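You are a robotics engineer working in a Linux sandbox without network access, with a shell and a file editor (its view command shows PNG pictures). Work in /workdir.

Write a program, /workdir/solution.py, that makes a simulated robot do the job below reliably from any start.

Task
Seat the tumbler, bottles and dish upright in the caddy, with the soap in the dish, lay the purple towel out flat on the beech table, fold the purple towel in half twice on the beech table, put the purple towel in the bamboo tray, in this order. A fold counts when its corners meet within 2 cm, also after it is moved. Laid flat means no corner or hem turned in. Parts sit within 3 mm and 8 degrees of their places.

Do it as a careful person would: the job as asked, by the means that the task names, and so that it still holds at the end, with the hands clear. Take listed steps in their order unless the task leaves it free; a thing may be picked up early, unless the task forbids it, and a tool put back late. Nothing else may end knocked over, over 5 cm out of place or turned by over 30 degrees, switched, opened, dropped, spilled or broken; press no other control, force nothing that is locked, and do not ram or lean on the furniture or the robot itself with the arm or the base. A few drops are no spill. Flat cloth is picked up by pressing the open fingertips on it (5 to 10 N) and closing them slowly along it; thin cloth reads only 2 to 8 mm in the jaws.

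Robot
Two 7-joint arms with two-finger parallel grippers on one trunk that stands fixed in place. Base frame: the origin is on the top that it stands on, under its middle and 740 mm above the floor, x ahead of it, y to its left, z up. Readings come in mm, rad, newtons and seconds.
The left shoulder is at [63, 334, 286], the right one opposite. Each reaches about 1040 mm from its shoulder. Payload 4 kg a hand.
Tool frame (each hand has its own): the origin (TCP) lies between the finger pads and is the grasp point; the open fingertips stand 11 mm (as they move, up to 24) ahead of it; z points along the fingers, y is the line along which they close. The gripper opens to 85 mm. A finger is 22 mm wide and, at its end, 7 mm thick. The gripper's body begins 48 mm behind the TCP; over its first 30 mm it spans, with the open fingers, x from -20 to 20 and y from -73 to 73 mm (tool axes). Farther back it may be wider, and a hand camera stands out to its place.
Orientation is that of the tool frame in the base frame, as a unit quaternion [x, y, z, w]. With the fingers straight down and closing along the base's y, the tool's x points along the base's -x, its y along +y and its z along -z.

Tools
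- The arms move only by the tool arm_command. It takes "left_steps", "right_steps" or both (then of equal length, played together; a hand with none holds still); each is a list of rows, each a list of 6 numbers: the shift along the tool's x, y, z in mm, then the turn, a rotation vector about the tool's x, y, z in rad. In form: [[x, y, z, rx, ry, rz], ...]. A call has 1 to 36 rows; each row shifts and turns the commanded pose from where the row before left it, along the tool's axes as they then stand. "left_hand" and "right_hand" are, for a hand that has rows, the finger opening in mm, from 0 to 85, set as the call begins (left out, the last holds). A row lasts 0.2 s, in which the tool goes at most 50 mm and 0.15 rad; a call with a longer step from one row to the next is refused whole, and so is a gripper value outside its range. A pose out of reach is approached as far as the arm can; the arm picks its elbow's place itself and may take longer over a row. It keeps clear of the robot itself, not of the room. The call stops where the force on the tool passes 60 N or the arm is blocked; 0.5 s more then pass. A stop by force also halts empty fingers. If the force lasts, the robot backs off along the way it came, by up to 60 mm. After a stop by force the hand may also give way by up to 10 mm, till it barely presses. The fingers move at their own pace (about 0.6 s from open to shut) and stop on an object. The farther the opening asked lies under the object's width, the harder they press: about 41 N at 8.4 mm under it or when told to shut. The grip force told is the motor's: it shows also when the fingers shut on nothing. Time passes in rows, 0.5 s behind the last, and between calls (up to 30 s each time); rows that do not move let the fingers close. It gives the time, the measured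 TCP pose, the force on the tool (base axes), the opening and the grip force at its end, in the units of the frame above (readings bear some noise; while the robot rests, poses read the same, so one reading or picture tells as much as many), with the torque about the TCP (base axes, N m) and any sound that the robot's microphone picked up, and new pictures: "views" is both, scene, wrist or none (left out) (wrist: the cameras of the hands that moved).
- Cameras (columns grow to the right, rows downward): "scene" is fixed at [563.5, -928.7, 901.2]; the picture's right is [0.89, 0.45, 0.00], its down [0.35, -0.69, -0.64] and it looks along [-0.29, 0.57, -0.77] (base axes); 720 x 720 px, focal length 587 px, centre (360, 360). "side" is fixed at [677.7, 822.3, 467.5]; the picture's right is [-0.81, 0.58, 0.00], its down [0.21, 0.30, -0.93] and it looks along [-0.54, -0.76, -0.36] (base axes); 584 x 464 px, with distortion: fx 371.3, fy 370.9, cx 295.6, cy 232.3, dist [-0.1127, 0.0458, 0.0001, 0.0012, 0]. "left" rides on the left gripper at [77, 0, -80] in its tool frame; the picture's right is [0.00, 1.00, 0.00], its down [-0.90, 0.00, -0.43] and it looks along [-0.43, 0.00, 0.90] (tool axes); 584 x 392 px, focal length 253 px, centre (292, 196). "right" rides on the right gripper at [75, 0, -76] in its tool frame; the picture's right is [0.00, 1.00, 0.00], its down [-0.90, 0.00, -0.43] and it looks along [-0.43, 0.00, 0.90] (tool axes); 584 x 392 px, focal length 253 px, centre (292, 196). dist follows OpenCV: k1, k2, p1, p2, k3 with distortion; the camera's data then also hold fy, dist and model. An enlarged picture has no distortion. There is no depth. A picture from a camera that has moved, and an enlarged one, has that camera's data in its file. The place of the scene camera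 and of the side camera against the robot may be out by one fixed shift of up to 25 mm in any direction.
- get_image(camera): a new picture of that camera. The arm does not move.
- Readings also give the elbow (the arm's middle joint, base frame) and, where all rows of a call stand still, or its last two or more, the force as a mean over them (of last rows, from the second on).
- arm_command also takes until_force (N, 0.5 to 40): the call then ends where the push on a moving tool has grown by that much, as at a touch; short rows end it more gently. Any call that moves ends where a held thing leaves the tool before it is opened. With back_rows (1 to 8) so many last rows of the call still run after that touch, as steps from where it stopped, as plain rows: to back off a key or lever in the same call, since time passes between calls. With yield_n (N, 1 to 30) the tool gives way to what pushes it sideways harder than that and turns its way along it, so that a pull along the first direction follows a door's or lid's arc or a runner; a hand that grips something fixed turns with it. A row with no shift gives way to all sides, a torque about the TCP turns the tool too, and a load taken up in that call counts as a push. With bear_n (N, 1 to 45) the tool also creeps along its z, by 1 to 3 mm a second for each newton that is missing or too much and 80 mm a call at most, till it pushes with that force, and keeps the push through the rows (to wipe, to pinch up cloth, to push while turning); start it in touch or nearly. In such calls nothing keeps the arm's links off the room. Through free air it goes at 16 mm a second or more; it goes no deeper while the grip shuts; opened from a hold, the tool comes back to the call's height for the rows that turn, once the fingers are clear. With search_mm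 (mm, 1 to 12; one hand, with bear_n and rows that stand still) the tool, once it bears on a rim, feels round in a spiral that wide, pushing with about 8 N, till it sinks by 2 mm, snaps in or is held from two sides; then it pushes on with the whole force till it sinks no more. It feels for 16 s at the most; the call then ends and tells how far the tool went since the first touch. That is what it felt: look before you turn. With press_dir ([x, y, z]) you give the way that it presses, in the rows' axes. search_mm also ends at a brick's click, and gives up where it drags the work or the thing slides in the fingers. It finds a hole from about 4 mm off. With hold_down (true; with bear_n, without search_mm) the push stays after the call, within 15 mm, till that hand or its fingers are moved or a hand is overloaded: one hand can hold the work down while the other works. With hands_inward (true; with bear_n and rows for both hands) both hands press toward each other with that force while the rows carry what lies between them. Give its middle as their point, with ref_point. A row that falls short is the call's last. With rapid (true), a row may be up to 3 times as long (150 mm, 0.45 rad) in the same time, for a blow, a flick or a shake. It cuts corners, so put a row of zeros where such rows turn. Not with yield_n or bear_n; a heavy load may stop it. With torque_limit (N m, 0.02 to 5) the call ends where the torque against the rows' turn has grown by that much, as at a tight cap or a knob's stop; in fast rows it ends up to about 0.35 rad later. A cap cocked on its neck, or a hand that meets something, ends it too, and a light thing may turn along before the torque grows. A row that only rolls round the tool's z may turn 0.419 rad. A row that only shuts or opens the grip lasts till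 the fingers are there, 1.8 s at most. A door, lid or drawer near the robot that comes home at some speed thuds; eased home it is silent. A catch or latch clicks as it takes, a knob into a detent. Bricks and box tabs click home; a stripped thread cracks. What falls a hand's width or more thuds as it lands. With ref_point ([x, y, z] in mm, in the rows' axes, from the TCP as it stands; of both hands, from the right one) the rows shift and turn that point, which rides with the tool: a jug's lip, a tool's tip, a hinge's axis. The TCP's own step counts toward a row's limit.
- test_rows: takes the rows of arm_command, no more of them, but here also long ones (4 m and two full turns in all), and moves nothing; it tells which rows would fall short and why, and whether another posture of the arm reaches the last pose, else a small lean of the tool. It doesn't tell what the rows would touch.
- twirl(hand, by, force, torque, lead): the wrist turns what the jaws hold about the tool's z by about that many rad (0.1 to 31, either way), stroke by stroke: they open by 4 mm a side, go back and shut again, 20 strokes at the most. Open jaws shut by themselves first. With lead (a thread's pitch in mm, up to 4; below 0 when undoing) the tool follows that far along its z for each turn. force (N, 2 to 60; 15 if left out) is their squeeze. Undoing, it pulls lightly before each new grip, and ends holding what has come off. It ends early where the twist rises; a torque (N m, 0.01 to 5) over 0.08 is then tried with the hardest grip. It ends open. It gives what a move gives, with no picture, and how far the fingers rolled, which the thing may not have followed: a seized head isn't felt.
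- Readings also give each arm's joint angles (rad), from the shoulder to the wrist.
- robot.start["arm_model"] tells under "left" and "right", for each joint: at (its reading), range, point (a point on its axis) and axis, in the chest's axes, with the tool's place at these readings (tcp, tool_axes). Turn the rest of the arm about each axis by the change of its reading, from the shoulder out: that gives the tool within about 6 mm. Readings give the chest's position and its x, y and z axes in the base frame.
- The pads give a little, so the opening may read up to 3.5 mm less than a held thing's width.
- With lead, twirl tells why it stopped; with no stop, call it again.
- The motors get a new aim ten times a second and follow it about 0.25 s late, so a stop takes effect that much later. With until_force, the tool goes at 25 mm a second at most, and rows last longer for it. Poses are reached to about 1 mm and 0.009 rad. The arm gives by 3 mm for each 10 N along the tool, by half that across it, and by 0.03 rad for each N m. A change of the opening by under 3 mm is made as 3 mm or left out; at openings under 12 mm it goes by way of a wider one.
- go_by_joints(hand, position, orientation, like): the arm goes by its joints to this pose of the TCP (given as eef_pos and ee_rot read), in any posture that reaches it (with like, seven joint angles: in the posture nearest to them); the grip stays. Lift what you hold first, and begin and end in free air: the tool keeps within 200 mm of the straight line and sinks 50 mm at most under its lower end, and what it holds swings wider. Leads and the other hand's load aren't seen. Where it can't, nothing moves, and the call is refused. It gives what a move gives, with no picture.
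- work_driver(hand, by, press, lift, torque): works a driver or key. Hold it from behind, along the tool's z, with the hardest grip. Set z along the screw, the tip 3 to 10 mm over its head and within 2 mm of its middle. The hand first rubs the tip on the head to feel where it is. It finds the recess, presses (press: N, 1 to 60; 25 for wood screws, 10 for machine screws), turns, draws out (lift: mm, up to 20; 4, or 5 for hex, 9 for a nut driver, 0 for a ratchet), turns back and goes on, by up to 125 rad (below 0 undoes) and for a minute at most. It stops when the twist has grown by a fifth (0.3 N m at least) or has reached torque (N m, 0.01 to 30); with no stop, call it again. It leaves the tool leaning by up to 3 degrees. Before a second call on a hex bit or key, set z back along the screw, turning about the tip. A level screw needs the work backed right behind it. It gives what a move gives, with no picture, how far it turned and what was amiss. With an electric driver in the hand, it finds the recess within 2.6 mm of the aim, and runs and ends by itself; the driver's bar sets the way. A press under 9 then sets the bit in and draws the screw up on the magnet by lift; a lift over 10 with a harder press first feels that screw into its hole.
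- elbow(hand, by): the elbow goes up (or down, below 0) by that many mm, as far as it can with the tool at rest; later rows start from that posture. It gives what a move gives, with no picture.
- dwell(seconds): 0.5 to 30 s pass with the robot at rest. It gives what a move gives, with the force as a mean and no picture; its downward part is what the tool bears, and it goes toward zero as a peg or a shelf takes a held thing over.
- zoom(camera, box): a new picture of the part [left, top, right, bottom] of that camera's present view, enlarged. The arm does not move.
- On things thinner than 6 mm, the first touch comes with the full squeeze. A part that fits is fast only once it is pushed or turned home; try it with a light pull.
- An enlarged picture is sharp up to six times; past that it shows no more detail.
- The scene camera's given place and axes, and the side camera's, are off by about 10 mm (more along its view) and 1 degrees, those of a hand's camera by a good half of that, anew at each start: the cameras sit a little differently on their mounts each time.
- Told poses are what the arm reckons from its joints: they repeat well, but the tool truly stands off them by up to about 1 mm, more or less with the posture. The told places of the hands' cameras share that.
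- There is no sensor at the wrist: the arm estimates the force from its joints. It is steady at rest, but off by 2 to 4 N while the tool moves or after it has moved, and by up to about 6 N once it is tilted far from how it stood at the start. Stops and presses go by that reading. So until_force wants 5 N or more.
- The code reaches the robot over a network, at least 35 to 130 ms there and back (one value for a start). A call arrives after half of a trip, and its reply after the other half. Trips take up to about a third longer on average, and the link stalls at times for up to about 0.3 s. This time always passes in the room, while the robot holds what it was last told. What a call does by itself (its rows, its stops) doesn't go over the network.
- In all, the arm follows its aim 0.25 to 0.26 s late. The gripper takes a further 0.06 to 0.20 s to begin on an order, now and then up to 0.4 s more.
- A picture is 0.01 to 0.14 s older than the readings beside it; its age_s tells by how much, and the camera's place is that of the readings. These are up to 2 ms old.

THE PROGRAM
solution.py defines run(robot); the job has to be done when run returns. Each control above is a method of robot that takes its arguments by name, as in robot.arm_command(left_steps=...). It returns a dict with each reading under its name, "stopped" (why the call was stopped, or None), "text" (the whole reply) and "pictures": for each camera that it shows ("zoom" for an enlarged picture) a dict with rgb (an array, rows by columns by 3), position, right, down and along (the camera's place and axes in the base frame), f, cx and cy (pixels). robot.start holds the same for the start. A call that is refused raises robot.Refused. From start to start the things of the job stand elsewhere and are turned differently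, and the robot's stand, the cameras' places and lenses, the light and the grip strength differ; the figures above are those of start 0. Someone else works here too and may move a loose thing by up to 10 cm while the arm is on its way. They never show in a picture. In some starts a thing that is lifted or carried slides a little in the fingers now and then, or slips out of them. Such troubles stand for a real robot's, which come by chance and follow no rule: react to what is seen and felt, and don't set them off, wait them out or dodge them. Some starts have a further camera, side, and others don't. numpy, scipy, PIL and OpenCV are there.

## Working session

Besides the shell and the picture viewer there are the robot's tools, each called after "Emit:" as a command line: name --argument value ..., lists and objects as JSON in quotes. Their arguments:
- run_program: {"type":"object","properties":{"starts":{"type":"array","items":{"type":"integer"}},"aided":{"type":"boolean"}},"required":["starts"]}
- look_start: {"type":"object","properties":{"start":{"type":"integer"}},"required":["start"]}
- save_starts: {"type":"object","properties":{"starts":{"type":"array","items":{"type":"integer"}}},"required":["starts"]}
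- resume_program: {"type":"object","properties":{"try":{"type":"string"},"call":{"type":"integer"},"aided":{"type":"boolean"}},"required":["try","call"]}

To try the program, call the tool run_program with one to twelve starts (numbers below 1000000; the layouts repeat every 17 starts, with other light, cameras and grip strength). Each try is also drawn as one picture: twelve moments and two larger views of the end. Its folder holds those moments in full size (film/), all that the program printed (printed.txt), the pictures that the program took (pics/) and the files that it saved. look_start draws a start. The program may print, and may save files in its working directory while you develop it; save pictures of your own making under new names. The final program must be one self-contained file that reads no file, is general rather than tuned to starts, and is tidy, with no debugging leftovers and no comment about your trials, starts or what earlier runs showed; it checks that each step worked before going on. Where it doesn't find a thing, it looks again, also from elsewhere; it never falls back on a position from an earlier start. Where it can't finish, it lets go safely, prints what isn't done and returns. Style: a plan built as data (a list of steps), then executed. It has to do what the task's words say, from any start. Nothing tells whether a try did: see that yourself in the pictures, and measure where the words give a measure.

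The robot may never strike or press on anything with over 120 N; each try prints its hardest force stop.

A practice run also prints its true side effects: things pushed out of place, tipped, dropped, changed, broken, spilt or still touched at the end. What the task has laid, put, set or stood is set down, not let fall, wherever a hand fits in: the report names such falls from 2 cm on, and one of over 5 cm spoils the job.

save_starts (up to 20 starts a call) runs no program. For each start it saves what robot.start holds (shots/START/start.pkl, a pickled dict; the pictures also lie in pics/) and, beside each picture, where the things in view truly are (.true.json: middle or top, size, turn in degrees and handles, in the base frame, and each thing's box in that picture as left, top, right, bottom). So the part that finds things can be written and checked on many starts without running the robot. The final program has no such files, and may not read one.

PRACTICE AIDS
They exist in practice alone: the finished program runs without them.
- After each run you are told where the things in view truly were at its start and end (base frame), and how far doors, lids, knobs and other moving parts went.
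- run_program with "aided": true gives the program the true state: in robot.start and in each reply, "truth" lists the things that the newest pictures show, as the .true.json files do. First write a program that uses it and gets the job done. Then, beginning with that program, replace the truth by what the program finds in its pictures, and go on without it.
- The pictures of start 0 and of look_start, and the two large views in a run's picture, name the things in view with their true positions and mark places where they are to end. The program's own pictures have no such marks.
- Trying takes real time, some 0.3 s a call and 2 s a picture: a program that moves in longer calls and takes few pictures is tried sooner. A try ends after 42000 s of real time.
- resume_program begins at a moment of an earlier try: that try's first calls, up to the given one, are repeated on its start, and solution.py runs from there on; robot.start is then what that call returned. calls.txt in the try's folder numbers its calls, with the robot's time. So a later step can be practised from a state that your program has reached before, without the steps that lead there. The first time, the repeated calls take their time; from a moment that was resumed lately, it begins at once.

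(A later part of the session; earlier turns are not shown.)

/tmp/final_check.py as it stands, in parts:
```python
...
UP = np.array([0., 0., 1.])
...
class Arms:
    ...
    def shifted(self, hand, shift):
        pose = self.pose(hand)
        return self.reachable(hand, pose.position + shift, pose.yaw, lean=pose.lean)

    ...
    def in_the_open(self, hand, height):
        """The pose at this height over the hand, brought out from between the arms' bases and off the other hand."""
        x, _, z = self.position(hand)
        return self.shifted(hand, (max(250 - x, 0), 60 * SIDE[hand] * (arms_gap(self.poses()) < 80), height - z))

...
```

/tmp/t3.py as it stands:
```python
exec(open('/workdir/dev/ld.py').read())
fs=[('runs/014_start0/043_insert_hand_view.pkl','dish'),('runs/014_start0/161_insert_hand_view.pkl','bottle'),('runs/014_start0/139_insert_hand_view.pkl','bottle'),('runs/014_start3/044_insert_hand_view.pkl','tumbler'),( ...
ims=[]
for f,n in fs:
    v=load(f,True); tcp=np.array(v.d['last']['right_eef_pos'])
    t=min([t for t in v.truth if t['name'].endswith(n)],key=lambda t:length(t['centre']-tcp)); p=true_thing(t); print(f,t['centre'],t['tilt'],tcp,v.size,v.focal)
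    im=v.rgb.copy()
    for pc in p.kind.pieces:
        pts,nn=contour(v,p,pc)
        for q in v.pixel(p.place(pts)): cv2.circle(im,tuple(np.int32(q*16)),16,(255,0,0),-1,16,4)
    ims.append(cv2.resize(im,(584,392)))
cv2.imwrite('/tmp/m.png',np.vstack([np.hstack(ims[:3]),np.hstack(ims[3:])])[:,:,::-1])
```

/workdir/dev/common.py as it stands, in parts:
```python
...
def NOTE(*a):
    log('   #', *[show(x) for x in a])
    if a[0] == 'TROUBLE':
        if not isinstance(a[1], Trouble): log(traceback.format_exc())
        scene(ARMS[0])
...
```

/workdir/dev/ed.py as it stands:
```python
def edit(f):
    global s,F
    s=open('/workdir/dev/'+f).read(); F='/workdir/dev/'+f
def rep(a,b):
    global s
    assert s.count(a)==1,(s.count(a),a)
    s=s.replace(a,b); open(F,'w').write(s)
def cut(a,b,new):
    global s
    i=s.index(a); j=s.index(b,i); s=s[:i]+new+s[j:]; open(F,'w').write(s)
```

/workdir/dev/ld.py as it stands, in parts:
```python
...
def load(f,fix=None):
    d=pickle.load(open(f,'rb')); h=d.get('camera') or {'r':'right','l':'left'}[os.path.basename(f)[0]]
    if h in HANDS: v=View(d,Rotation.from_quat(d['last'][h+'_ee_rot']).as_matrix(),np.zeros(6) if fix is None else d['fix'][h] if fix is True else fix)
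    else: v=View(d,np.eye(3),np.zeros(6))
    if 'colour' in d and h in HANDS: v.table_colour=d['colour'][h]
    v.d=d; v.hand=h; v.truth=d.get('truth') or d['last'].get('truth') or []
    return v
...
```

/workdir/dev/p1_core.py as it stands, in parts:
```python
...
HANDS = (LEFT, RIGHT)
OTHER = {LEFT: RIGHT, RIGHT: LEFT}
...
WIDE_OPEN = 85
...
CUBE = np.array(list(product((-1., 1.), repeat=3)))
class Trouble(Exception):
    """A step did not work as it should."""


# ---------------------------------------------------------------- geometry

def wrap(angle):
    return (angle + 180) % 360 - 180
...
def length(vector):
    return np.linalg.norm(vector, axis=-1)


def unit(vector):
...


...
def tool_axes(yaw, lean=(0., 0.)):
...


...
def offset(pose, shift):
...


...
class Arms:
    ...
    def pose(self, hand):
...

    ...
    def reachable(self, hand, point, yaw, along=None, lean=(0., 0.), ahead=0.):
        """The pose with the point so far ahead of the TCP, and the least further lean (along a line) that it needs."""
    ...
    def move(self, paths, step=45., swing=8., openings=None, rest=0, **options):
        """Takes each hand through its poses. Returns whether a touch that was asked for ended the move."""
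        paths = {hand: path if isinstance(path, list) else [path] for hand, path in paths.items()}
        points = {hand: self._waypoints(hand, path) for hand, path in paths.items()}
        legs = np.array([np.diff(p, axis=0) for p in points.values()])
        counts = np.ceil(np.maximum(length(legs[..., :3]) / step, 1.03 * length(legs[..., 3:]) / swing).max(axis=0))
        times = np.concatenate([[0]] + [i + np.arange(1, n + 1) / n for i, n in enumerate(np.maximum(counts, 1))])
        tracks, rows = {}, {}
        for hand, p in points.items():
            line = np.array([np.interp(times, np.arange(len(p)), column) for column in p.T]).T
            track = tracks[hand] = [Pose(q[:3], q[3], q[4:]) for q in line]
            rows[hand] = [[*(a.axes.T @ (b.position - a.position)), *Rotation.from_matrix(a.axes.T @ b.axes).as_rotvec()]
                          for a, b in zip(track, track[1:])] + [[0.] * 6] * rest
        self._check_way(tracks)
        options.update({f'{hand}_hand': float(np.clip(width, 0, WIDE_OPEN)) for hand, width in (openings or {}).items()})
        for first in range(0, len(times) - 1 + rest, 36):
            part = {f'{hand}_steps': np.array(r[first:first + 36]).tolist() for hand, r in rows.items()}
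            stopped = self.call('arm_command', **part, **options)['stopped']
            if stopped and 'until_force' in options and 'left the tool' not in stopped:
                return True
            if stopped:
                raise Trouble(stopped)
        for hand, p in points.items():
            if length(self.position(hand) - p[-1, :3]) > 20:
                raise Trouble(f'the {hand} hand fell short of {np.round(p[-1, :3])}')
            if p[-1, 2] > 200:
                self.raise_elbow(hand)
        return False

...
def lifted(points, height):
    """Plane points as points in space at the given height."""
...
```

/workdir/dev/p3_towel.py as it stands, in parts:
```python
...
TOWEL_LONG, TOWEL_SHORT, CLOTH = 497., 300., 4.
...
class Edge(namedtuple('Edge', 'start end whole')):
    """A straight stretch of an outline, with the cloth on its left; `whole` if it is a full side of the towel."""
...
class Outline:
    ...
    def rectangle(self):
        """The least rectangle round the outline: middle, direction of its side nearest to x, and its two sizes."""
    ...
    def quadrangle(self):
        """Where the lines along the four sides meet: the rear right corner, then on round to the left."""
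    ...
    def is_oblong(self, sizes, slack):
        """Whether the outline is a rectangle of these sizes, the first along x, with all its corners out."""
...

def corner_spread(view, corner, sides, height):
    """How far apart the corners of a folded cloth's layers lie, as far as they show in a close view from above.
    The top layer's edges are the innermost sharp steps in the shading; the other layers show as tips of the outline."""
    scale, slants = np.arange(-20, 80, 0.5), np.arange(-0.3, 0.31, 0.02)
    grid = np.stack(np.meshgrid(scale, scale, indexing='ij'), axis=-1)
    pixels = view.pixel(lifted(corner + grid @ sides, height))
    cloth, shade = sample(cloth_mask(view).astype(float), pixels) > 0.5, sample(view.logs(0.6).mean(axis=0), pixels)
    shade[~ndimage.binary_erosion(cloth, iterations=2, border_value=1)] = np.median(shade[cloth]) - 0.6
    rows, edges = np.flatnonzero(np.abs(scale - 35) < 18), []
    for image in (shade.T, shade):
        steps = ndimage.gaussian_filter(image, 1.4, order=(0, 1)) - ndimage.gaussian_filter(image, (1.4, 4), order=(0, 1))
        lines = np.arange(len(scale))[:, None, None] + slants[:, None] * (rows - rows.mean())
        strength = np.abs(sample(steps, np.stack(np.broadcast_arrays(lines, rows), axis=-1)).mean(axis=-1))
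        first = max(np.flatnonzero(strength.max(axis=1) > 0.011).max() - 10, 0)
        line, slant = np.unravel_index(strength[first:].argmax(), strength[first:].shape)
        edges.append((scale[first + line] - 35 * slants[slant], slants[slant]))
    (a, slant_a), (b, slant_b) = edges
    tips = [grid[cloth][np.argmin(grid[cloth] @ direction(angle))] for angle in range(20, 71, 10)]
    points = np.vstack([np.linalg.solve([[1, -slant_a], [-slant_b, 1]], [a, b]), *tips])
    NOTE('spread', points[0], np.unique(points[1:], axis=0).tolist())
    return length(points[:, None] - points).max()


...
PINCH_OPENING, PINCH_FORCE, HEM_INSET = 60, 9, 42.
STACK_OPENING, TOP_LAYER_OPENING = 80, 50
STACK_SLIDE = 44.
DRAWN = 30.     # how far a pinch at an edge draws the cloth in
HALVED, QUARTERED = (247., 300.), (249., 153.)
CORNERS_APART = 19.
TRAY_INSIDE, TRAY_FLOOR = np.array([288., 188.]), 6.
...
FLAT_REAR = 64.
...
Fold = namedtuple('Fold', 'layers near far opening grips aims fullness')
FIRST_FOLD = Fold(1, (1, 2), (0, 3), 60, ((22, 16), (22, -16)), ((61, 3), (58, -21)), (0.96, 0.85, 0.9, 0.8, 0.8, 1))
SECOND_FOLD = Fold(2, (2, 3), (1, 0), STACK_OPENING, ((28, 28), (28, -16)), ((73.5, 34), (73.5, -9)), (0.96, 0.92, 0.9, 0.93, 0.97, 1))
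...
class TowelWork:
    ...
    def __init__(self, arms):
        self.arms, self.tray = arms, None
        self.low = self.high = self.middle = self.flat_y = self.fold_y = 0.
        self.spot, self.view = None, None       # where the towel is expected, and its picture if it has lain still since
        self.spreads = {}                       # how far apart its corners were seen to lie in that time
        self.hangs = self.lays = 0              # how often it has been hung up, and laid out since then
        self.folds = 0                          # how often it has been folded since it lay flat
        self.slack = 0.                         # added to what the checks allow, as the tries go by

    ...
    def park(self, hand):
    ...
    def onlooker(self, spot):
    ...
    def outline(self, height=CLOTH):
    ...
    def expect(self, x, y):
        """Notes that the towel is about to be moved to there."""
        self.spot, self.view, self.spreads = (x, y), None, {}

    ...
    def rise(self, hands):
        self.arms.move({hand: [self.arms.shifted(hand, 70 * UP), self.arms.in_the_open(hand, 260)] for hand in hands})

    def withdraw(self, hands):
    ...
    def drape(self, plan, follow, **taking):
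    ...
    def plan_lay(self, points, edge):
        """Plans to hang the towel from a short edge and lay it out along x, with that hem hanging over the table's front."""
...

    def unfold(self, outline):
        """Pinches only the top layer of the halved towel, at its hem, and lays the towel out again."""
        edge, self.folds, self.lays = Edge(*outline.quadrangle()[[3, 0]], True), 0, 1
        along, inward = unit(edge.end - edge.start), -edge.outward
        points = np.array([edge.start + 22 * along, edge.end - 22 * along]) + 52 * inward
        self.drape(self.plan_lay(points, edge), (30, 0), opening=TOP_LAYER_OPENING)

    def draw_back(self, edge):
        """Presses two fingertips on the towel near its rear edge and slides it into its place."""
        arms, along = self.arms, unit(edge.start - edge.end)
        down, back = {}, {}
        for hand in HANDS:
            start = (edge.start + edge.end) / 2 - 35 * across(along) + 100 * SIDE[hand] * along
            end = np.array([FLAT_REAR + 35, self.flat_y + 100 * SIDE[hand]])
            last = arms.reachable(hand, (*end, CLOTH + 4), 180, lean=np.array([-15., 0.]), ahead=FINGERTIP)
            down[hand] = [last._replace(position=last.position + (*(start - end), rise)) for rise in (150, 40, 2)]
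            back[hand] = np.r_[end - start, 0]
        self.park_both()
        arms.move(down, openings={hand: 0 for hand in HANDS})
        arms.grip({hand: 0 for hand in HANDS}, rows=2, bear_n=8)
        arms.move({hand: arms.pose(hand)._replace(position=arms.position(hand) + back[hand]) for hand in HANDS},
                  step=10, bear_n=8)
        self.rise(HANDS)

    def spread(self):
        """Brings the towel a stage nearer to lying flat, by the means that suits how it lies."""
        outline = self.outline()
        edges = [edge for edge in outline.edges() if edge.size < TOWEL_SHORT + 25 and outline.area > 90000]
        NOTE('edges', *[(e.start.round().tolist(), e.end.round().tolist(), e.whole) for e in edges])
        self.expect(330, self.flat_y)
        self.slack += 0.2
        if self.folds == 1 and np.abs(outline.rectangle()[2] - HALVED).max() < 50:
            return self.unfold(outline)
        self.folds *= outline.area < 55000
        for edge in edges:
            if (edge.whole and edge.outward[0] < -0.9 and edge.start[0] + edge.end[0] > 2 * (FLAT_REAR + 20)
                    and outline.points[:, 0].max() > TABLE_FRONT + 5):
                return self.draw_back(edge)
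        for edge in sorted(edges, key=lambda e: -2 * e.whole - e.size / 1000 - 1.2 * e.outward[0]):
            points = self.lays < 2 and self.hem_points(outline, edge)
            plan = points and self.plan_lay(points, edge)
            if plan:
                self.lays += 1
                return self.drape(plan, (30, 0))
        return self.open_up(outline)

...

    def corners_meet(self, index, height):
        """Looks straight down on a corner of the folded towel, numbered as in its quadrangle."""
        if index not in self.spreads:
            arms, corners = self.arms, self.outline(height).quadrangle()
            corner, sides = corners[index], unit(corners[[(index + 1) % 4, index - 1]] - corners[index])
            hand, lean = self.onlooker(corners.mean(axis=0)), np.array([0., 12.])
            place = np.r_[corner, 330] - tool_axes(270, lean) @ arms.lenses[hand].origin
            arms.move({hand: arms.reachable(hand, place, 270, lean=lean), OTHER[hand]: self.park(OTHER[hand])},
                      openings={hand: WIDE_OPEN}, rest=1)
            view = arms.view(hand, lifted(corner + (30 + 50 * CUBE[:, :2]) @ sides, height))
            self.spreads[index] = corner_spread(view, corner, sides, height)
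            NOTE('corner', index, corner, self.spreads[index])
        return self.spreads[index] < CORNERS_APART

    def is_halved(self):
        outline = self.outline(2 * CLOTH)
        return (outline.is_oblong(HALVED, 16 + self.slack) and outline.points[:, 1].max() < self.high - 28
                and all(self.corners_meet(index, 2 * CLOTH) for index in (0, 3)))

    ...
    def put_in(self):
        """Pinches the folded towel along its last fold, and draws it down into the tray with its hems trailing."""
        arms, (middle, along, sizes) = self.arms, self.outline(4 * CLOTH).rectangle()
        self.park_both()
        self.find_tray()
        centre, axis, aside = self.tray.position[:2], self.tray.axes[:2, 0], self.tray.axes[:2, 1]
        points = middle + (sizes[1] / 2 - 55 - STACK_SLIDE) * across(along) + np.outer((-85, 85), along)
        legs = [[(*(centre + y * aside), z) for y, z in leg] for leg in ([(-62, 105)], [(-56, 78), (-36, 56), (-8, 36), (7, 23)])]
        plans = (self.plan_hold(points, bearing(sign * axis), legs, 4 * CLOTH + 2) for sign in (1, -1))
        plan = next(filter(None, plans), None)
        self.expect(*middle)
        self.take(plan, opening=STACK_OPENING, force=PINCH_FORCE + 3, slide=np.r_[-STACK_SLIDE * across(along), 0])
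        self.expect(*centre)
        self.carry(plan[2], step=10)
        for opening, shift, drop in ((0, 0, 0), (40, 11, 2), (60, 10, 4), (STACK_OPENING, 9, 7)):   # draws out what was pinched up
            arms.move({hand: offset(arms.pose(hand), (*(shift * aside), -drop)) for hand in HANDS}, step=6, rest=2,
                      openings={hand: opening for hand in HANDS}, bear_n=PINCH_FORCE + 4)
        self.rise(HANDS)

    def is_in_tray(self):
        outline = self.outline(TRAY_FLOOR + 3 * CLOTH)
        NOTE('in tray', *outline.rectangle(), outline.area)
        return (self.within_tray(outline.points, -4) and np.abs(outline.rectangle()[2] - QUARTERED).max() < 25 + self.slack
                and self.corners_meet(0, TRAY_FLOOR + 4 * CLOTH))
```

```bash
cd /workdir; cp dev/p3_towel.py dev/old/p3_x23.py; sed -n 77,135p runs/023_start23/log.txt | cut -c1-230; cat /tmp/ears.py; cat dev/ld.py; sed -n 76,82p runs/023_start23/calls.txt | cut -c1-200
```

```text
TIP left 562
071_open_up_lay_diagonal t137 L[400, 182, 480]w3.2F3 R[401, -224, 481]w2.7F2 ([[405,190,466],[346,-11,344],[407,-231,463],[405,120,216]],0.28)  
072_open_up_lay_diagonal t140 L[305, 354, 351]w3.2F2 R[133, -174, 350]w2.7F2 ([[310,369,344],[172,-25,96],[139,-190,340],[242,211,104]],0.18)  
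073_lay_diagonal_raise_elbow t142 R[133, -174, 351]w2.7F1 ([[310,369,344],[189,-30,96],[140,-190,340],[247,210,103]],0.18)  
074_open_up_lay_diagonal t146 L[571, 267, 68]w3.2F1 R[400, -261, 43]w2.7F1 ([[576,282,62],[243,-49,3],[407,-277,33],[314,190,24]],0.6)  
075_lay_diagonal_release t148 L[571, 268, 68]w85.2F3 ([[577,258,15],[243,-50,3],[407,-277,33],[315,188,29]],0.6)  
076_release_rise t150 L[571, 267, 260]w85.2F1 ([[577,258,15],[243,-50,3],[407,-277,33],[315,188,29]],0.6)  
077_open_up_lay_by_ear t153 L[311, 10, 261]w85.2F1 ([[577,258,14],[243,-50,3],[407,-277,33],[315,188,29]],0.6)  
078_open_up_lay_by_ear PIC left
079_take_pinch t159 L[284, -37, 26]w60.4F2 ([[577,258,15],[242,-50,3],[407,-277,33],[315,188,29]],0.6)  
080_take_pinch t160 L[285, -37, 22]w60.4F6 ([[577,258,14],[243,-50,3],[407,-277,33],[315,188,29]],0.6)  
081_take_pinch t162 L[286, -40, 30]w7.7F13 ([[585,246,26],[263,-39,3],[407,-277,33],[307,183,34]],0.58)  
082_drape_take t170 L[636, 63, 395]w4.4F3 R[605, -184, 440]w2.7F1 ([[662,34,-70],[633,71,354],[610,-200,429],[685,-71,-6]],0.09)  
083_g_drape t176 L[125, 64, 36]w4.4F2 R[92, -175, 41]w2.7F1 ([[562,64,3],[109,76,3],[95,-194,36],[529,-70,8]],0.77)  
084_drape_release t177 L[116, 64, 36]w70.7F3 R[82, -175, 46]w70.7F2 ([[562,64,3],[69,74,4],[87,-201,31],[529,-70,8]],0.81)  
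085_release_rise t179 L[251, 124, 260]w70.7F2 R[250, -235, 261]w70.7F1 ([[562,64,3],[69,74,4],[85,-212,16],[529,-70,8]],0.82)  
086_outline_survey t184 L[400, 241, 331]w70.7F3 R[329, -39, 370]w85.2F2 ([[562,64,3],[69,74,4],[85,-212,16],[529,-70,8]],0.82)  
087_outline_survey PIC right
   # oblong [201.4 342.6 812.8 436.3] [81.2] 60.27 [ -2.3   1.6 132.3 188.9]
RECT False (array([317.6, -63.8]), array([1., 0.]), array([492. , 288.2])) 117922 ([[562, 64, 3], [69, 74, 4], [85, -212, 16], [529, -70, 8]], 0.82)
STEP flat 184 36.0
   # edges ([70.0, 75.0], [80.0, -210.0], False) ([554.0, -152.0], [562.0, 63.0], np.False_) ([554.0, -152.0], [562.0, 63.0], np.False_)
088_take_park_both t188 L[400, 241, 329]w70.7F0 R[397, -439, 329]w85.2F0 ([[562,64,3],[69,74,4],[85,-212,16],[529,-70,8]],0.82)  
089_take_pinch t192 L[519, 52, 26]w60.9F2 R[514, -138, 27]w60.4F3 ([[562,63,3],[69,74,4],[85,-213,16],[532,-76,8]],0.82)  
090_take_pinch t193 L[520, 52, 23]w61.2F9 R[514, -138, 26]w60.9F7 ([[562,63,1],[69,74,4],[85,-213,16],[533,-77,8]],0.82)  
091_take_pinch t196 L[521, 50, 28]w12.1F10 R[516, -138, 32]w8.0F9 ([[538,61,1],[92,79,5],[87,-199,34],[531,-106,54]],0.75)  
092_drape_take t201 L[119, 33, 482]w12.1F2 R[116, -152, 483]w7.7F1 ([[124,46,441],[133,72,33],[75,-88,20],[115,-109,499]],0.09)  
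093_take_raise_elbow t202 R[116, -152, 483]w7.7F1 ([[124,46,441],[54,65,37],[12,-120,27],[116,-109,500]],0.1)  
094_g_drape t208 L[592, 36, 38]w12.1F1 R[589, -151, 35]w7.7F1 ([[599,49,-3],[172,86,5],[152,-159,35],[599,-115,57]],0.74)  
095_drape_release t210 L[621, 36, 38]w70.0F2 R[619, -151, 34]w70.7F2 ([[574,42,-74],[172,86,5],[153,-158,34],[610,-90,-35]],0.73)  
096_release_rise t212 L[622, 97, 259]w70.0F2 R[620, -211, 260]w70.7F1 ([[599,42,-76],[172,86,5],[153,-158,34],[609,-90,-36]],0.73)  
097_outline_survey t216 L[400, 240, 331]w70.0F2 R[330, -41, 371]w85.2F2 ([[599,42,-76],[172,86,5],[153,-158,34],[609,-90,-36]],0.73)  
098_outline_survey PIC right
RECT False (array([372.3, -55.9]), array([ 1., -0.]), array([452.4, 267.4])) 103529 ([[599, 42, -76], [172, 86, 5], [153, -158, 34], [609, -90, -36]], 0.73)
STEP flat 216 36.0
   # edges ([174.0, 85.0], [146.0, -182.0], False)
099_take_park_both t220 L[400, 242, 330]w70.0F1 R[401, -439, 331]w85.2F0 ([[599,42,-76],[172,86,5],[153,-158,34],[609,-90,-36]],0.73)  
100_take_pinch t225 L[213, 68, 27]w60.0F2 R[195, -156, 27]w60.4F5 ([[599,42,-76],[172,83,5],[151,-162,5],[610,-90,-36]],0.73)  
101_take_pinch t226 L[214, 67, 23]w60.0F5 R[195, -156, 26]w60.9F7 ([[599,42,-76],[171,83,2],[151,-162,5],[609,-90,-36]],0.73)  
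102_take_pinch t228 L[214, 66, 28]w6.0F10 R[194, -155, 31]w9.2F14 ([[601,46,-55],[200,80,3],[186,-168,5],[607,-92,-11]],0.7)  
103_drape_take t232 L[115, 58, 480]w4.4F2 R[119, -167, 480]w8.8F1 ([[93,83,23],[108,73,438],[112,-175,452],[198,-53,49]],0.08)  
104_g_drape t238 L[590, 58, 35]w4.4F1 R[593, -163, 39]w8.8F9 ([[168,60,3],[575,69,7],[586,-171,11],[253,-84,3]],0.74)  
105_drape_release t240 L[620, 58, 34]w70.4F2 R[619, -163, 34]w70.4F2 ([[169,60,3],[645,55,-29],[593,-166,31],[253,-84,3]],0.76)  
106_release_rise t242 L[620, 118, 261]w70.4F3 R[620, -223, 261]w70.4F1 ([[170,61,3],[603,75,-78],[604,-156,-90],[253,-84,3]],0.75)  
107_outline_survey t245 L[399, 241, 330]w70.4F1 R[329, -39, 370]w85.2F2 ([[170,61,3],[598,76,-79],[595,-159,-91],[253,-84,3]],0.74)  
108_outline_survey PIC right
RECT False (array([382.5, -69.6]), array([1., 0.]), array([414.6, 278.8])) 102862 ([[170, 61, 3], [598, 76, -79], [595, -159, -91], [253, -84, 3]], 0.74)
STEP flat 245 36.0
   # edges ([171.0, 59.0], [186.0, -147.0], False) ([591.0, -181.0], [585.0, 73.0], np.False_) ([591.0, -181.0], [585.0, 73.0], np.False_)
109_hang_from_park_both t249 L[401, 241, 330]w70.4F1 R[400, -438, 331]w85.2F1 ([[170,61,3],[598,76,-79],[595,-159,-91],[253,-84,3]],0.74)  
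110_hang_from_pinch t252 L[202, 29, 37]w60.4F1 ([[170,61,3],[598,76,-79],[595,-159,-91],[253,-84,3]],0.74)  
111_hang_from_pinch t253 L[202, 29, 30]w60.4F1 ([[170,61,3],[599,76,-79],[595,-159,-91],[253,-84,3]],0.74)  
112_hang_from_pinch t255 L[202, 28, 27]w0.0F12 ([[170,61,3],[599,76,-79],[595,-159,-91],[253,-84,3]],0.74)  
113_hang_from_pinch t256 L[202, 32, 30]w63.9F1 ([[170,61,3],[599,76,-79],[595,-159,-91],[253,-84,3]],0.74)  
114_hang_from_pinch t257 L[202, 32, 23]w63.9F3 ([[170,61,3],[600,76,-79],[595,-159,-91],[253,-84,3]],0.74)  
115_hang_from_pinch t260 L[203, 30, 27]w4.8F14 ([[171,59,25],[600,89,-54],[591,-154,-91],[258,-80,3]],0.69)  
116_open_up_hang_from t266 L[440, -51, 768]w4.4F4 ([[441,-52,725],[437,-46,374],[424,-125,292],[412,-40,575]],0.1)  
117_take_tip_sight t270 R[441, -240, 296]w85.2F4 ([[441,-52,725],[434,-53,373],[424,-130,292],[412,-39,575]],0.1)  
118_take_tip_sight PIC right
exec(open('/workdir/dev/ld.py').read())
import re
ims=[]
for run in sys.argv[1:]:
    L=open(run+'/log.txt').read().split('\n')
    for i,l in enumerate(L):
        if 'lay_by_ear PIC' in l:
            f=l.split()[0]; v=load(f'{run}/{f}.pkl',True); c=towel(v); m=np.array([330,-30])
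            res=next((k.split(',')[-1].strip(' )') for k in L[i:] if k.startswith('RECT')),'')
            g=np.stack(np.meshgrid(np.arange(-330,330,2.2),np.arange(-260,260,2.2)),-1); P=lifted(np.stack([m[0]-g[...,1],m[1]-g[...,0]],-1),6)
            im=cv2.remap(cv2.GaussianBlur(v.rgb,(0,0),.6),v.pixel(P).astype(np.float32),None,cv2.INTER_CUBIC)[...,::-1].astype(float)
            k=np.median(v.rgb[cloth_mask(v)][:,2]); im=np.clip((im/k)**1.8*170,0,255).astype(np.uint8).copy()
            for j,q in enumerate(c): cv2.putText(im,str(j),(int((330+m[1]-q[1])/2.2)-4,int((260+m[0]-q[0])/2.2)+4),0,.45,(0,0,255),2)
            cv2.putText(im,run[1:3]+'s'+run[9:]+' '+f[:3]+' '+res,(3,14),0,.5,(0,160,0),2); ims.append(im)
while len(ims)%5: ims.append(ims[0]*0)
cv2.imwrite('/tmp/a.png',np.vstack([np.hstack(ims[k:k+5]) for k in range(0,len(ims),5)]))
# loads the library parts and saved pictures for offline work
import pickle,glob,sys,os,numpy as np,cv2
exec(''.join(open('/workdir/dev/'+f).read() for f in ('p1_core.py','p2a_see.py','p2_caddy.py','p3_towel.py','p4_plan.py') if os.path.exists('/workdir/dev/'+f)))
np.set_printoptions(precision=1,suppress=True,linewidth=200)
def load(f,fix=None):
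    d=pickle.load(open(f,'rb')); h=d.get('camera') or {'r':'right','l':'left'}[os.path.basename(f)[0]]
    if h in HANDS: v=View(d,Rotation.from_quat(d['last'][h+'_ee_rot']).as_matrix(),np.zeros(6) if fix is None else d['fix'][h] if fix is True else fix)
    else: v=View(d,np.eye(3),np.zeros(6))
    if 'colour' in d and h in HANDS: v.table_colour=d['colour'][h]
    v.d=d; v.hand=h; v.truth=d.get('truth') or d['last'].get('truth') or []
    return v
def towel(v): return next((np.array(t['own_corners']) for t in v.truth if 'own_corners' in t),None)

KINDS={'caddy':CADDY,'tumbler':TUMBLER,'bottle':BOTTLE,'dish':DISH,'soap':SOAP}
def err(p,truth):
    T=[t for t in truth if t['name'].split()[-1]==p.kind.name]
    if not T: return 'no truth'
    t=min(T,key=lambda t:length(t['centre']-p.middle)); e=p.middle-t['centre']
    s=f"{p.kind.name[:4]} e({e[0]:.1f},{e[1]:.1f},{e[2]:.1f}) tilt {p.tilt:.1f}/{t['tilt']}"
    if p.kind.size[0]!=p.kind.size[1]: s+=f" yaw {wrap(2*(bearing(p.axes[:,1])-t['yaw']))/2:.1f}"
    return s
def draw(v,things):
    im=v.rgb.copy()
    for p in things:
        for pc in p.kind.pieces:
            pts,n,found,ok=find_edges(v,p,pc,2)
            for q,o in zip(v.pixel(p.place(pts)),ok): cv2.circle(im,tuple(np.int32(q*16)),12,(0,255,0) if o else (255,0,0),-1,16,4)
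    return im
def true_thing(t):
    k=KINDS[t['name'].split()[-1]]; R=turn((0,0,t['yaw']+90))
    if t['tilt']==90: R=turn((0,0,t['yaw']+90))@turn((0,90,0))
    return Thing(k,np.array(t['centre'])-k.size[2]/2*R[:,2],R)
76 149.9 s arm_command
77 153.1 s arm_command
78 153.2 s get_image
79 159.2 s arm_command
80 160.2 s arm_command
81 162.4 s arm_command
82 169.9 s arm_command
```

```bash
cd /workdir; cat > /tmp/e5.py <<'EOF'
exec(open('/workdir/dev/ed.py').read()); edit('p3_towel.py')
rep('''def corner_spread(view, corner, sides, height):
    """How far apart the corners of a folded cloth's layers lie, as far as they show in a close view from above.
''','''def layer_corners(view, corner, sides, height):
    """The corners of a folded cloth's layers that show in a close view from above, the top layer's first.
''')
rep('''    return length(points[:, None] - points).max()
''','''    return corner + points @ sides
''')
rep("STACK_SLIDE = 44.","STACK_SLIDE = 48.")
rep("CORNERS_APART = 19.","CORNERS_APART = 19.5")
rep("((61, 3), (58, -21))","((61, -2.5), (58, -21.5))")
rep("self.spreads = {}                       # how far apart its corners were seen to lie in that time","self.corners = {}                       # where its layers' corners were seen in that time")
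rep("self.spot, self.view, self.spreads = (x, y), None, {}","self.spot, self.view, self.corners = (x, y), None, {}")
cut("    def unfold(self, outline):","    def draw_back",'''    def unfold(self):
        """Pinches only the top layer of the halved towel, at its hem, and lays the towel out again."""
        edge = Edge(*(self.look_at_corner(index, 2 * CLOTH)[0] for index in (3, 0)), True)
        along, inward = unit(edge.end - edge.start), -edge.outward
        points = np.array([edge.start + 22 * along, edge.end - 22 * along]) + 40 * inward
        self.folds, self.lays = 0, 1
        self.expect(330, self.flat_y)
        self.drape(self.plan_lay(points, edge), (30, 0), opening=TOP_LAYER_OPENING)

''')
rep('''        self.expect(330, self.flat_y)
        self.slack += 0.2
        if self.folds == 1 and np.abs(outline.rectangle()[2] - HALVED).max() < 50:
            return self.unfold(outline)
''','''        self.slack += 0.2
        if self.folds == 1 and outline.is_oblong(HALVED, 35):
            return self.unfold()
        self.expect(330, self.flat_y)
''')
rep("edge.start[0] + edge.end[0] > 2 * (FLAT_REAR + 20)","max(edge.start[0], edge.end[0]) > FLAT_REAR + 12")
cut("    def corners_meet(self, index, height):","    def is_halved",'''    def look_at_corner(self, index, height):
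        """Looks straight down on a corner of the folded towel, numbered as in its quadrangle."""
        if index not in self.corners:
            arms, corners = self.arms, self.outline(height).quadrangle()
            corner, sides = corners[index], unit(corners[[(index + 1) % 4, index - 1]] - corners[index])
            hand, lean = self.onlooker(corners.mean(axis=0)), np.array([0., 12.])
            place = np.r_[corner, 330] - tool_axes(270, lean) @ arms.lenses[hand].origin
            arms.move({hand: arms.reachable(hand, place, 270, lean=lean), OTHER[hand]: self.park(OTHER[hand])},
                      openings={hand: WIDE_OPEN}, rest=1)
            view = arms.view(hand, lifted(corner + (30 + 50 * CUBE[:, :2]) @ sides, height))
            self.corners[index] = layer_corners(view, corner, sides, height)
            NOTE('corner', index, corner, self.corners[index][0])
        return self.corners[index]

    def corners_meet(self, index, height):
        corners = self.look_at_corner(index, height)
        return length(corners[:, None] - corners).max() < CORNERS_APART

''')
rep('''            arms.move({hand: offset(arms.pose(hand), (*(shift * aside), -drop)) for hand in HANDS}, step=6, rest=2,
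                      openings={hand: opening for hand in HANDS}, bear_n=PINCH_FORCE + 4)
''','''            with suppress(Slip):
                arms.move({hand: offset(arms.pose(hand), (*(shift * aside), -drop)) for hand in HANDS}, step=6, rest=2,
                          openings={hand: opening for hand in HANDS}, bear_n=PINCH_FORCE + 4)
''')
rep("QUARTERED).max() < 25 + self.slack","QUARTERED).max() < 40")
edit('p1_core.py')
rep('''    """A step did not work as it should."""
''','''    """A step did not work as it should."""


class Slip(Trouble):
    """What a hand held has left it."""
''')
rep('''            if stopped and 'until_force' in options and 'left the tool' not in stopped:
                return True
''','''            if stopped and 'left the tool' in stopped:
                raise Slip(stopped)
            if stopped and 'until_force' in options:
                return True
''')
EOF
python3 /tmp/e5.py; grep -n "left the tool" runs/0{21,22,23}_*/log.txt | cut -c1-260; grep -n "spreads\|corner_spread" dev/*.py /tmp/dry/*.py | grep -v old | cut -c1-150
```

```text
runs/021_start1/log.txt:106:092_pinch_tests_drag t216 L[509, 68, 60]w69.6F1 R[510, -194, 60]w70.3F1 ([[577,-211,3],[102,-212,4],[92,85,7],[582,85,9]],1.0) STOP stopped in row 1 (right hand): the held thing left the tool; the commanded pose is now the 
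runs/021_start1/log.txt:122:<run_path>.Trouble: stopped in row 1 (right hand): the held thing left the tool; the commanded pose is now the measured one
runs/021_start5/log.txt:107:093_pinch_tests_drag t217 L[510, 66, 61]w70.4F3 R[510, -192, 62]w70.4F1 ([[569,-212,5],[102,-210,3],[105,88,4],[580,82,9]],0.97) STOP stopped in row 1 (left hand): the held thing left the tool; the commanded pose is now the  
runs/021_start5/log.txt:123:<run_path>.Trouble: stopped in row 1 (left hand): the held thing left the tool; the commanded pose is now the measured one
runs/022_start22/log.txt:325:224_g_drape t417 L[480, 76, 329]w0.0F2 R[441, -192, 367]w3.9F2 ([[409,-71,3],[443,-203,327],[402,-192,191],[587,-176,-66]],0.2) STOP stopped in row 7 (left hand): the held thing left the tool; the commanded pose is now the  
runs/022_start22/log.txt:326:   # TROUBLE stopped in row 7 (left hand): the held thing left the tool; the commanded pose is now the measured one
runs/023_start24/log.txt:171:139_put_in_rise t309 L[487, 304, 123]w80.4F0 R[318, 285, 123]w79.6F1 ([[278,198,15],[278,200,9],[274,219,29],[279,197,24]],0.24) STOP stopped in row 3 (right hand): the held thing left the tool; the commanded pose is now the 
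runs/023_start24/log.txt:172:   # TROUBLE stopped in row 3 (right hand): the held thing left the tool; the commanded pose is now the measured one
dev/x23.py:59:        log(tag, ok, own(self.arms), t, self.spreads); print(tag, ok, t, [round(x) for x in self.spreads.values()], end='; ')
/tmp/dry/t1.py:9:    S.corner_spread=lambda *a:5; S.LIMIT[0]=1e9; S.align=lambda v,m:np.zeros(6); S.scene=S.side=lambda a:None; S.print=lambda *a,**k:
/tmp/dry/t3.py:13:S.fit=fit; S.corner_spread=lambda *a:5; S.scene=S.side=lambda a:None; S.LIMIT[0]=1e9
```

```bash
cd /workdir/runs; python3 /tmp/ears.py 023_start23 023_start24 023_start25 023_start26 023_start27 023_start28 2>&1 | tail -3; cat /tmp/dry/t3.py
```

```text
import warnings; warnings.simplefilter("ignore")
import sys; sys.path[:0]=['/workdir','/workdir/dev']
import fake,solution as S,numpy as np,pickle,builtins
S.pickle=type('P',(),{'dump':staticmethod(lambda *a:0)}); S.cv2.imwrite=lambda *a:0; S.open=lambda *a:builtins.open('/dev/null','wb')
def true_thing(t):
    k=S.KINDS[t['name'].split()[-1]]; R=S.turn((0,0,t['yaw']+90))
    if t['tilt']==90: R=R@S.turn((0,90,0))
    return S.Thing(k,np.array(t['centre'])-k.size[2]/2*R[:,2],R)
S.align=lambda v,m:np.zeros(6); S.Arms.is_calibrated=lambda s:True
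def fit(thing,views,doubt=None,*a,**k):
    if doubt is S.SEAT_DOUBT: return thing,.9*any(thing.same(p) for p in CW[0].parts)
    return thing,.9
S.fit=fit; S.corner_spread=lambda *a:5; S.scene=S.side=lambda a:None; S.LIMIT[0]=1e9
CW=[]; ci=S.CaddyWork.__init__
def init(s,a): ci(s,a); CW[:]=[s]
S.CaddyWork.__init__=init
class R(fake.Robot):
    def zoom(s,camera,box): r=s.get_image(camera); r['pictures']={'zoom':r['pictures'][camera]}; return r
    def arm_command(s,**k):
        r=super().arm_command(**k)
        if not S.SHOW_TOWEL[0]:
            r['right_grip_force']=s.st['right_grip_force']=20
            if 'right_hand' in k and len(k['right_steps'])==1: r['right_opening']=s.st['right_opening']=k['right_hand']+4
        return r
    size=(1,1)
W=S.TowelWork
def after(name,f):
    g=getattr(W,name)
    def h(w,*a): g(w,*a); f(w)
    setattr(W,name,h)
def put(size,mid,turn=0): r.size,r.mid,r.turn=size,mid,turn
after('mark_out',lambda w:put((380,300),(380,w.flat_y)))
after('spread',lambda w:put((497,297),(312,w.flat_y)))
after('fold_lengthwise',lambda w:put((250,297),(420,w.fold_y)))
after('fold_across',lambda w:put((250,150),(420,w.fold_y-50)))
after('put_in',lambda w:put((250,150),w.tray.position[:2],S.bearing(w.tray.axes[:,0])))
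for k in map(int,sys.argv[1:]):
    r=R(k); th=[true_thing(t) for t in r.start['truth'] if t['name'].split()[-1] in S.KINDS]; t=[x for x in r.start['truth'] if x['name']=='towel tray'][0]
    S.find_parts=lambda *v:th[1:]; S.find_rims=lambda kind,*k:(th[0],.9) if kind is S.CADDY else (S.Thing(S.TRAY,np.r_[t['top'][:2],0],S.turn((0,0,t['yaw']+90))),1)
    print('==',k); S.COUNT[0]=0; S.run(r); print(S.COUNT[0],'calls')
```

```bash
cd /workdir; cat > /tmp/e6.py <<'EOF'
exec(open('/workdir/dev/ed.py').read()); edit('p3_towel.py')
rep('''        self.arms.move({hand: [self.arms.shifted(hand, 70 * UP), self.arms.in_the_open(hand, 260)] for hand in hands})
''','''        paths = {hand: [self.arms.shifted(hand, 70 * UP), self.arms.in_the_open(hand, 260)] for hand in hands}
        for _ in range(3):
            with suppress(Slip):    # cloth that clings to an open finger ends the move as it comes off
                return self.arms.move(paths)
''')
EOF
python3 /tmp/e6.py; sed -i 's/S.corner_spread=lambda \*a:5/S.layer_corners=lambda v,c,*a:np.array([c,c+3])/' /tmp/dry/t1.py /tmp/dry/t3.py; grep -n "left the tool" dev/p*.py
```

```text
dev/p1_core.py:286:            if stopped and 'left the tool' in stopped:
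```

View /tmp/a.png

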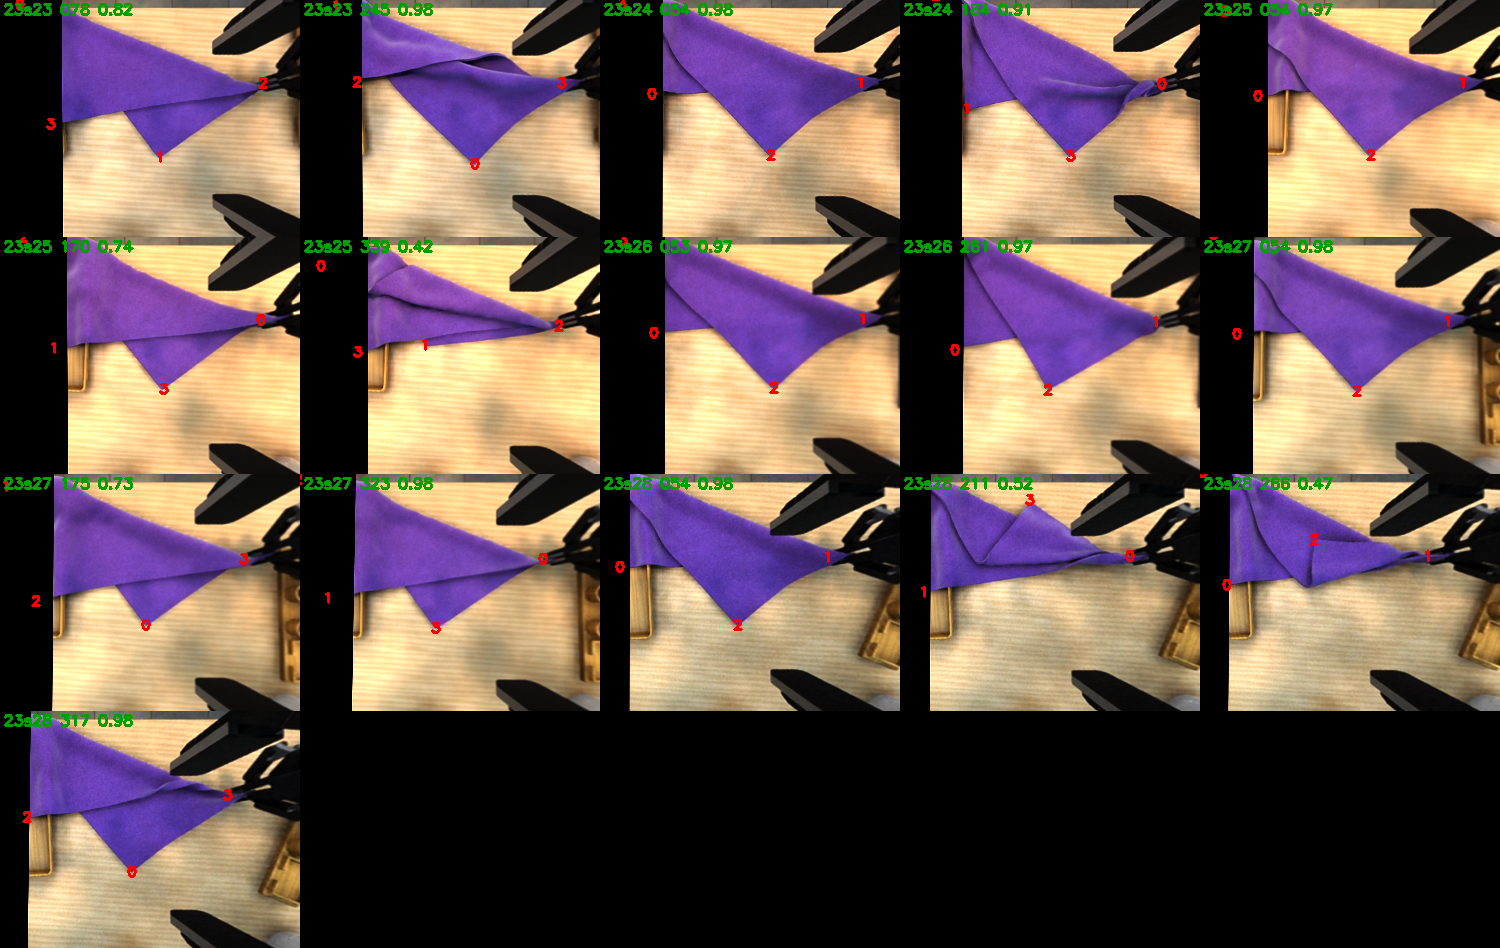

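```bash
cd /workdir
python3 - <<'EOF'
import pickle,glob,numpy as np
for f in ('runs/023_start23/078*.pkl',):
    d=pickle.load(open(glob.glob(f)[0],'rb')); print({h:v.round(3).tolist() for h,v in d['fix'].items()}, {h:np.round(v,3).tolist() for h,v in d['colour'].items()})
    print([ (t['name'],t.get('centre'),t.get('top'),t.get('yaw')) for t in d['truth']])
EOF
grep -n "tray" runs/023_start23/log.txt | head -5; grep -ln "resume\|robot.start" dev/x*.py dev/old/* 2>/dev/null | head; sed -n 1,60p dev/fake.py
```

```text
{'left': [3.629, -1.071, -2.663, -0.484, -0.145, -0.363], 'right': [4.03, 2.763, 10.345, 0.537, 0.083, -0.155]} {'left': [5.303999900817871, 5.184999942779541, 5.026000022888184], 'right': [5.23799991607666, 5.14900016784668, 5.020999908447266]}
[('bamboo caddy', [411.0, -389.0, 22.0], None, 91.0), ('teal tumbler', [184.0, -579.0, 48.0], None, -52.0), ('travel bottle', [248.0, -508.0, 47.0], None, -4.0), ('travel bottle', [331.0, -638.0, 15.0], None, 4.0), ('travel bottle', [545.0, -574.0, 41.0], None, 168.0), ('china soap dish', [436.0, -581.0, 15.0], None, 175.0), ('pink guest soap', [534.0, -511.0, 18.0], None, -95.0), ('purple towel', [425.0, 15.0, 11.0], None, None), ('beech table', None, [180.0, -105.0, 0.0], 90.0), ('towel tray', None, [388.0, 266.0, 6.0], 96.0), ('grey parts board', [361.0, -482.0, 3.0], None, 89.0), ('green parts board', [230.0, -105.0, -180.0], None, 90.0), ('bamboo tray', [388.0, 266.0, 18.0], None, 96.0), ('amber teat', [335.0, -305.0, -352.0], None, 90.0), ('purple feeding bottle', [230.0, -195.0, -315.0], None, 90.0), ('amber teat', [335.0, -380.0, -352.0], None, 90.0)]
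14:014_mark_out_find_tray t31 L[389, 320, 339]w85.2F2 ([[408,-120,3],[247,-200,3],[180,-142,14],[431,-62,5]],0.25)  
15:015_mark_out_find_tray PIC left
16:016_mark_out_find_tray t32 L[390, 210, 340]w85.2F3 ([[408,-120,3],[247,-200,3],[180,-142,14],[431,-62,5]],0.25)  
17:017_mark_out_find_tray PIC left
18:   # tray [388.7 266.1  -2.5] 5.52 0.96
dev/x13.py
dev/x14.py
dev/old/p1_x19.py
# kinematic dry run: python dev/fake.py start  (pictures are synthetic: a flat towel) - catches plain bugs
import traceback,pickle,sys,json,glob,numpy as np
from scipy.spatial.transform import Rotation as Rot
import os, solution as S; VERB=os.environ.get('V')
class Robot:
    class Refused(Exception): pass
    def __init__(s,k):
        s.start=pickle.load(open(f'/workdir/shots/{k}/start.pkl','rb')); s.st={k:v for k,v in s.start.items()}
        s.start['truth']=json.load(open(glob.glob(f'/workdir/shots/{k}/pics/*scene.true.json')[0]))['things']; s.st['truth']=s.start['truth']
    def fk(s,h,q):
        a=s.start['arm_model'][h]; R=np.eye(3); t=np.zeros(3); P=[];A=[]
        for k in range(7):
            p=R@a['point'][k]+t; ax=R@a['axis'][k]; ax/=np.linalg.norm(ax); P.append(p); A.append(ax)
            Q=Rot.from_rotvec(ax*(q[k]-a['at'][k])).as_matrix(); R=Q@R; t=Q@(t-p)+p
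        c=np.array(s.start['chest position'])
        return R@a['tcp']+t+c, R@np.array(a['tool_axes']).T, np.array(P)+c, np.array(A)
    def ik(s,h,q,p,R,n=5,pull=.05):
        lo,hi=np.array(s.start['arm_model'][h]['range']).T
        for it in range(n):
            x,M,P,A=s.fk(h,q); e=np.r_[(p-x)/300,Rot.from_matrix(R@M.T).as_rotvec()]
            J=np.vstack([np.cross(A,x-P).T/300,A.T]); Ji=J.T@np.linalg.inv(J@J.T+1e-4*np.eye(6))
            g=np.zeros(7); g[2]=-pull*q[2]; g+=0.3*(np.maximum(lo+.15-q,0)-np.maximum(q-hi+.15,0))
            q=np.clip(q+np.clip(Ji@e+(np.eye(7)-Ji@J)@g,-.3,.3),lo,hi)
        x,M,P,A=s.fk(h,q); return q,np.linalg.norm(p-x)+300*np.linalg.norm(Rot.from_matrix(R@M.T).as_rotvec()),P[3]
    def arm_command(s,**k):
        for h in('left','right'):
            if h+'_steps' in k:
                rows=np.array(k[h+'_steps']); assert 1<=len(rows)<=36
                assert np.linalg.norm(rows[:,:3],axis=1).max()<=50.01 and np.linalg.norm(rows[:,3:],axis=1).max()<=0.15
                p=np.array(s.st[h+'_eef_pos']); R=Rot.from_quat(s.st[h+'_ee_rot']); q=np.array(s.st[h+'_joint angles']); worst=(0,); back=(0,)
                for r in rows:
                    p=p+R.apply(r[:3]); R=R*Rot.from_rotvec(r[3:]); q,e,el=s.ik(h,q,p,R.as_matrix(),3)
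                    worst=max(worst,(round(e),p.round().tolist(),np.degrees(q).round().astype(int).tolist())); back=min(back,(round(el[0]),p.round().tolist()))
                who=[f.name for f in traceback.extract_stack()[:-1] if f.name not in('call','move','carry','T','<lambda>','<module>')][-2:]
                if VERB: print('   ',h[0],who,p.round(),np.degrees(q).round(),S.pose_of(p,R.as_matrix())[1:])
                if worst[0]>12: print('  LIMIT',h,worst,who)
                if back[0]<-120: print('  ELBOW',h,back,who)
                s.st[h+'_eef_pos']=p.tolist(); s.st[h+'_ee_rot']=R.as_quat().tolist(); s.st[h+'_joint angles']=q.tolist(); s.st[h+'_elbow']=el.tolist()
                if h+'_hand' in k: s.st[h+'_opening']=max(k[h+'_hand'],5)
        s.st['time']+=1; return dict(s.st,stopped=None,text='')
    def elbow(s,hand,by):
        q,e,el=s.ik(hand,np.array(s.st[hand+'_joint angles']),np.array(s.st[hand+'_eef_pos']),Rot.from_quat(s.st[hand+'_ee_rot']).as_matrix(),25,.4)
        s.st[hand+'_joint angles']=q.tolist(); s.st[hand+'_elbow']=el.tolist(); return dict(s.st,stopped=None)
    def go_by_joints(s,hand,position,orientation,like): s.st[hand+'_eef_pos']=position; s.st[hand+'_ee_rot']=orientation; s.st[hand+'_joint angles']=s.ik(hand,np.array(like),np.array(position),Rot.from_quat(orientation).as_matrix(),40)[0].tolist(); return dict(s.st,stopped=None)
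    def get_image(s,camera):
        p=dict(s.start['pictures'][camera])
        if camera in('left','right'):
            R0=Rot.from_quat(s.start[camera+'_ee_rot']); R=Rot.from_quat(s.st[camera+'_ee_rot'])*R0.inv()
            p['position']=R.apply(np.array(p['position'])-s.start[camera+'_eef_pos'])+s.st[camera+'_eef_pos']
            for a in('right','down','along'): p[a]=R.apply(p[a])
            v,u=np.mgrid[:392,:584]+.5; d=p['along']+((u-p['cx'])/p['f'])[...,None]*p['right']+((v-p['cy'])/p['f'])[...,None]*p['down']
            q=p['position']+d*(-p['position'][2]/np.minimum(d[...,2],-.01))[...,None]
            u=S.direction(s.turn); m=(abs((q[...,:2]-s.mid)@u)<s.size[0]/2)&(abs((q[...,:2]-s.mid)@S.across(u))<s.size[1]/2)
            if abs(Rot.from_quat(s.st[camera+'_ee_rot']).as_matrix()[2,2])<.3:
                o=np.array(s.st[('left' if camera=='right' else 'right')+'_eef_pos']); t=(o[1]-p['position'][1])/d[...,1]; q=p['position']+d*t[...,None]
                m=(t>0)&(abs(q[...,0]-o[0])<np.minimum(q[...,2]-(o[2]-540),80))&(q[...,2]<o[2])
            p['rgb']=np.where(m[...,None],np.uint8([120,70,160]),np.uint8([200,180,140]))
        return dict(s.st,pictures={camera:p},stopped=None)
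    size=(500,300); turn=0; mid=(310,-70)
```

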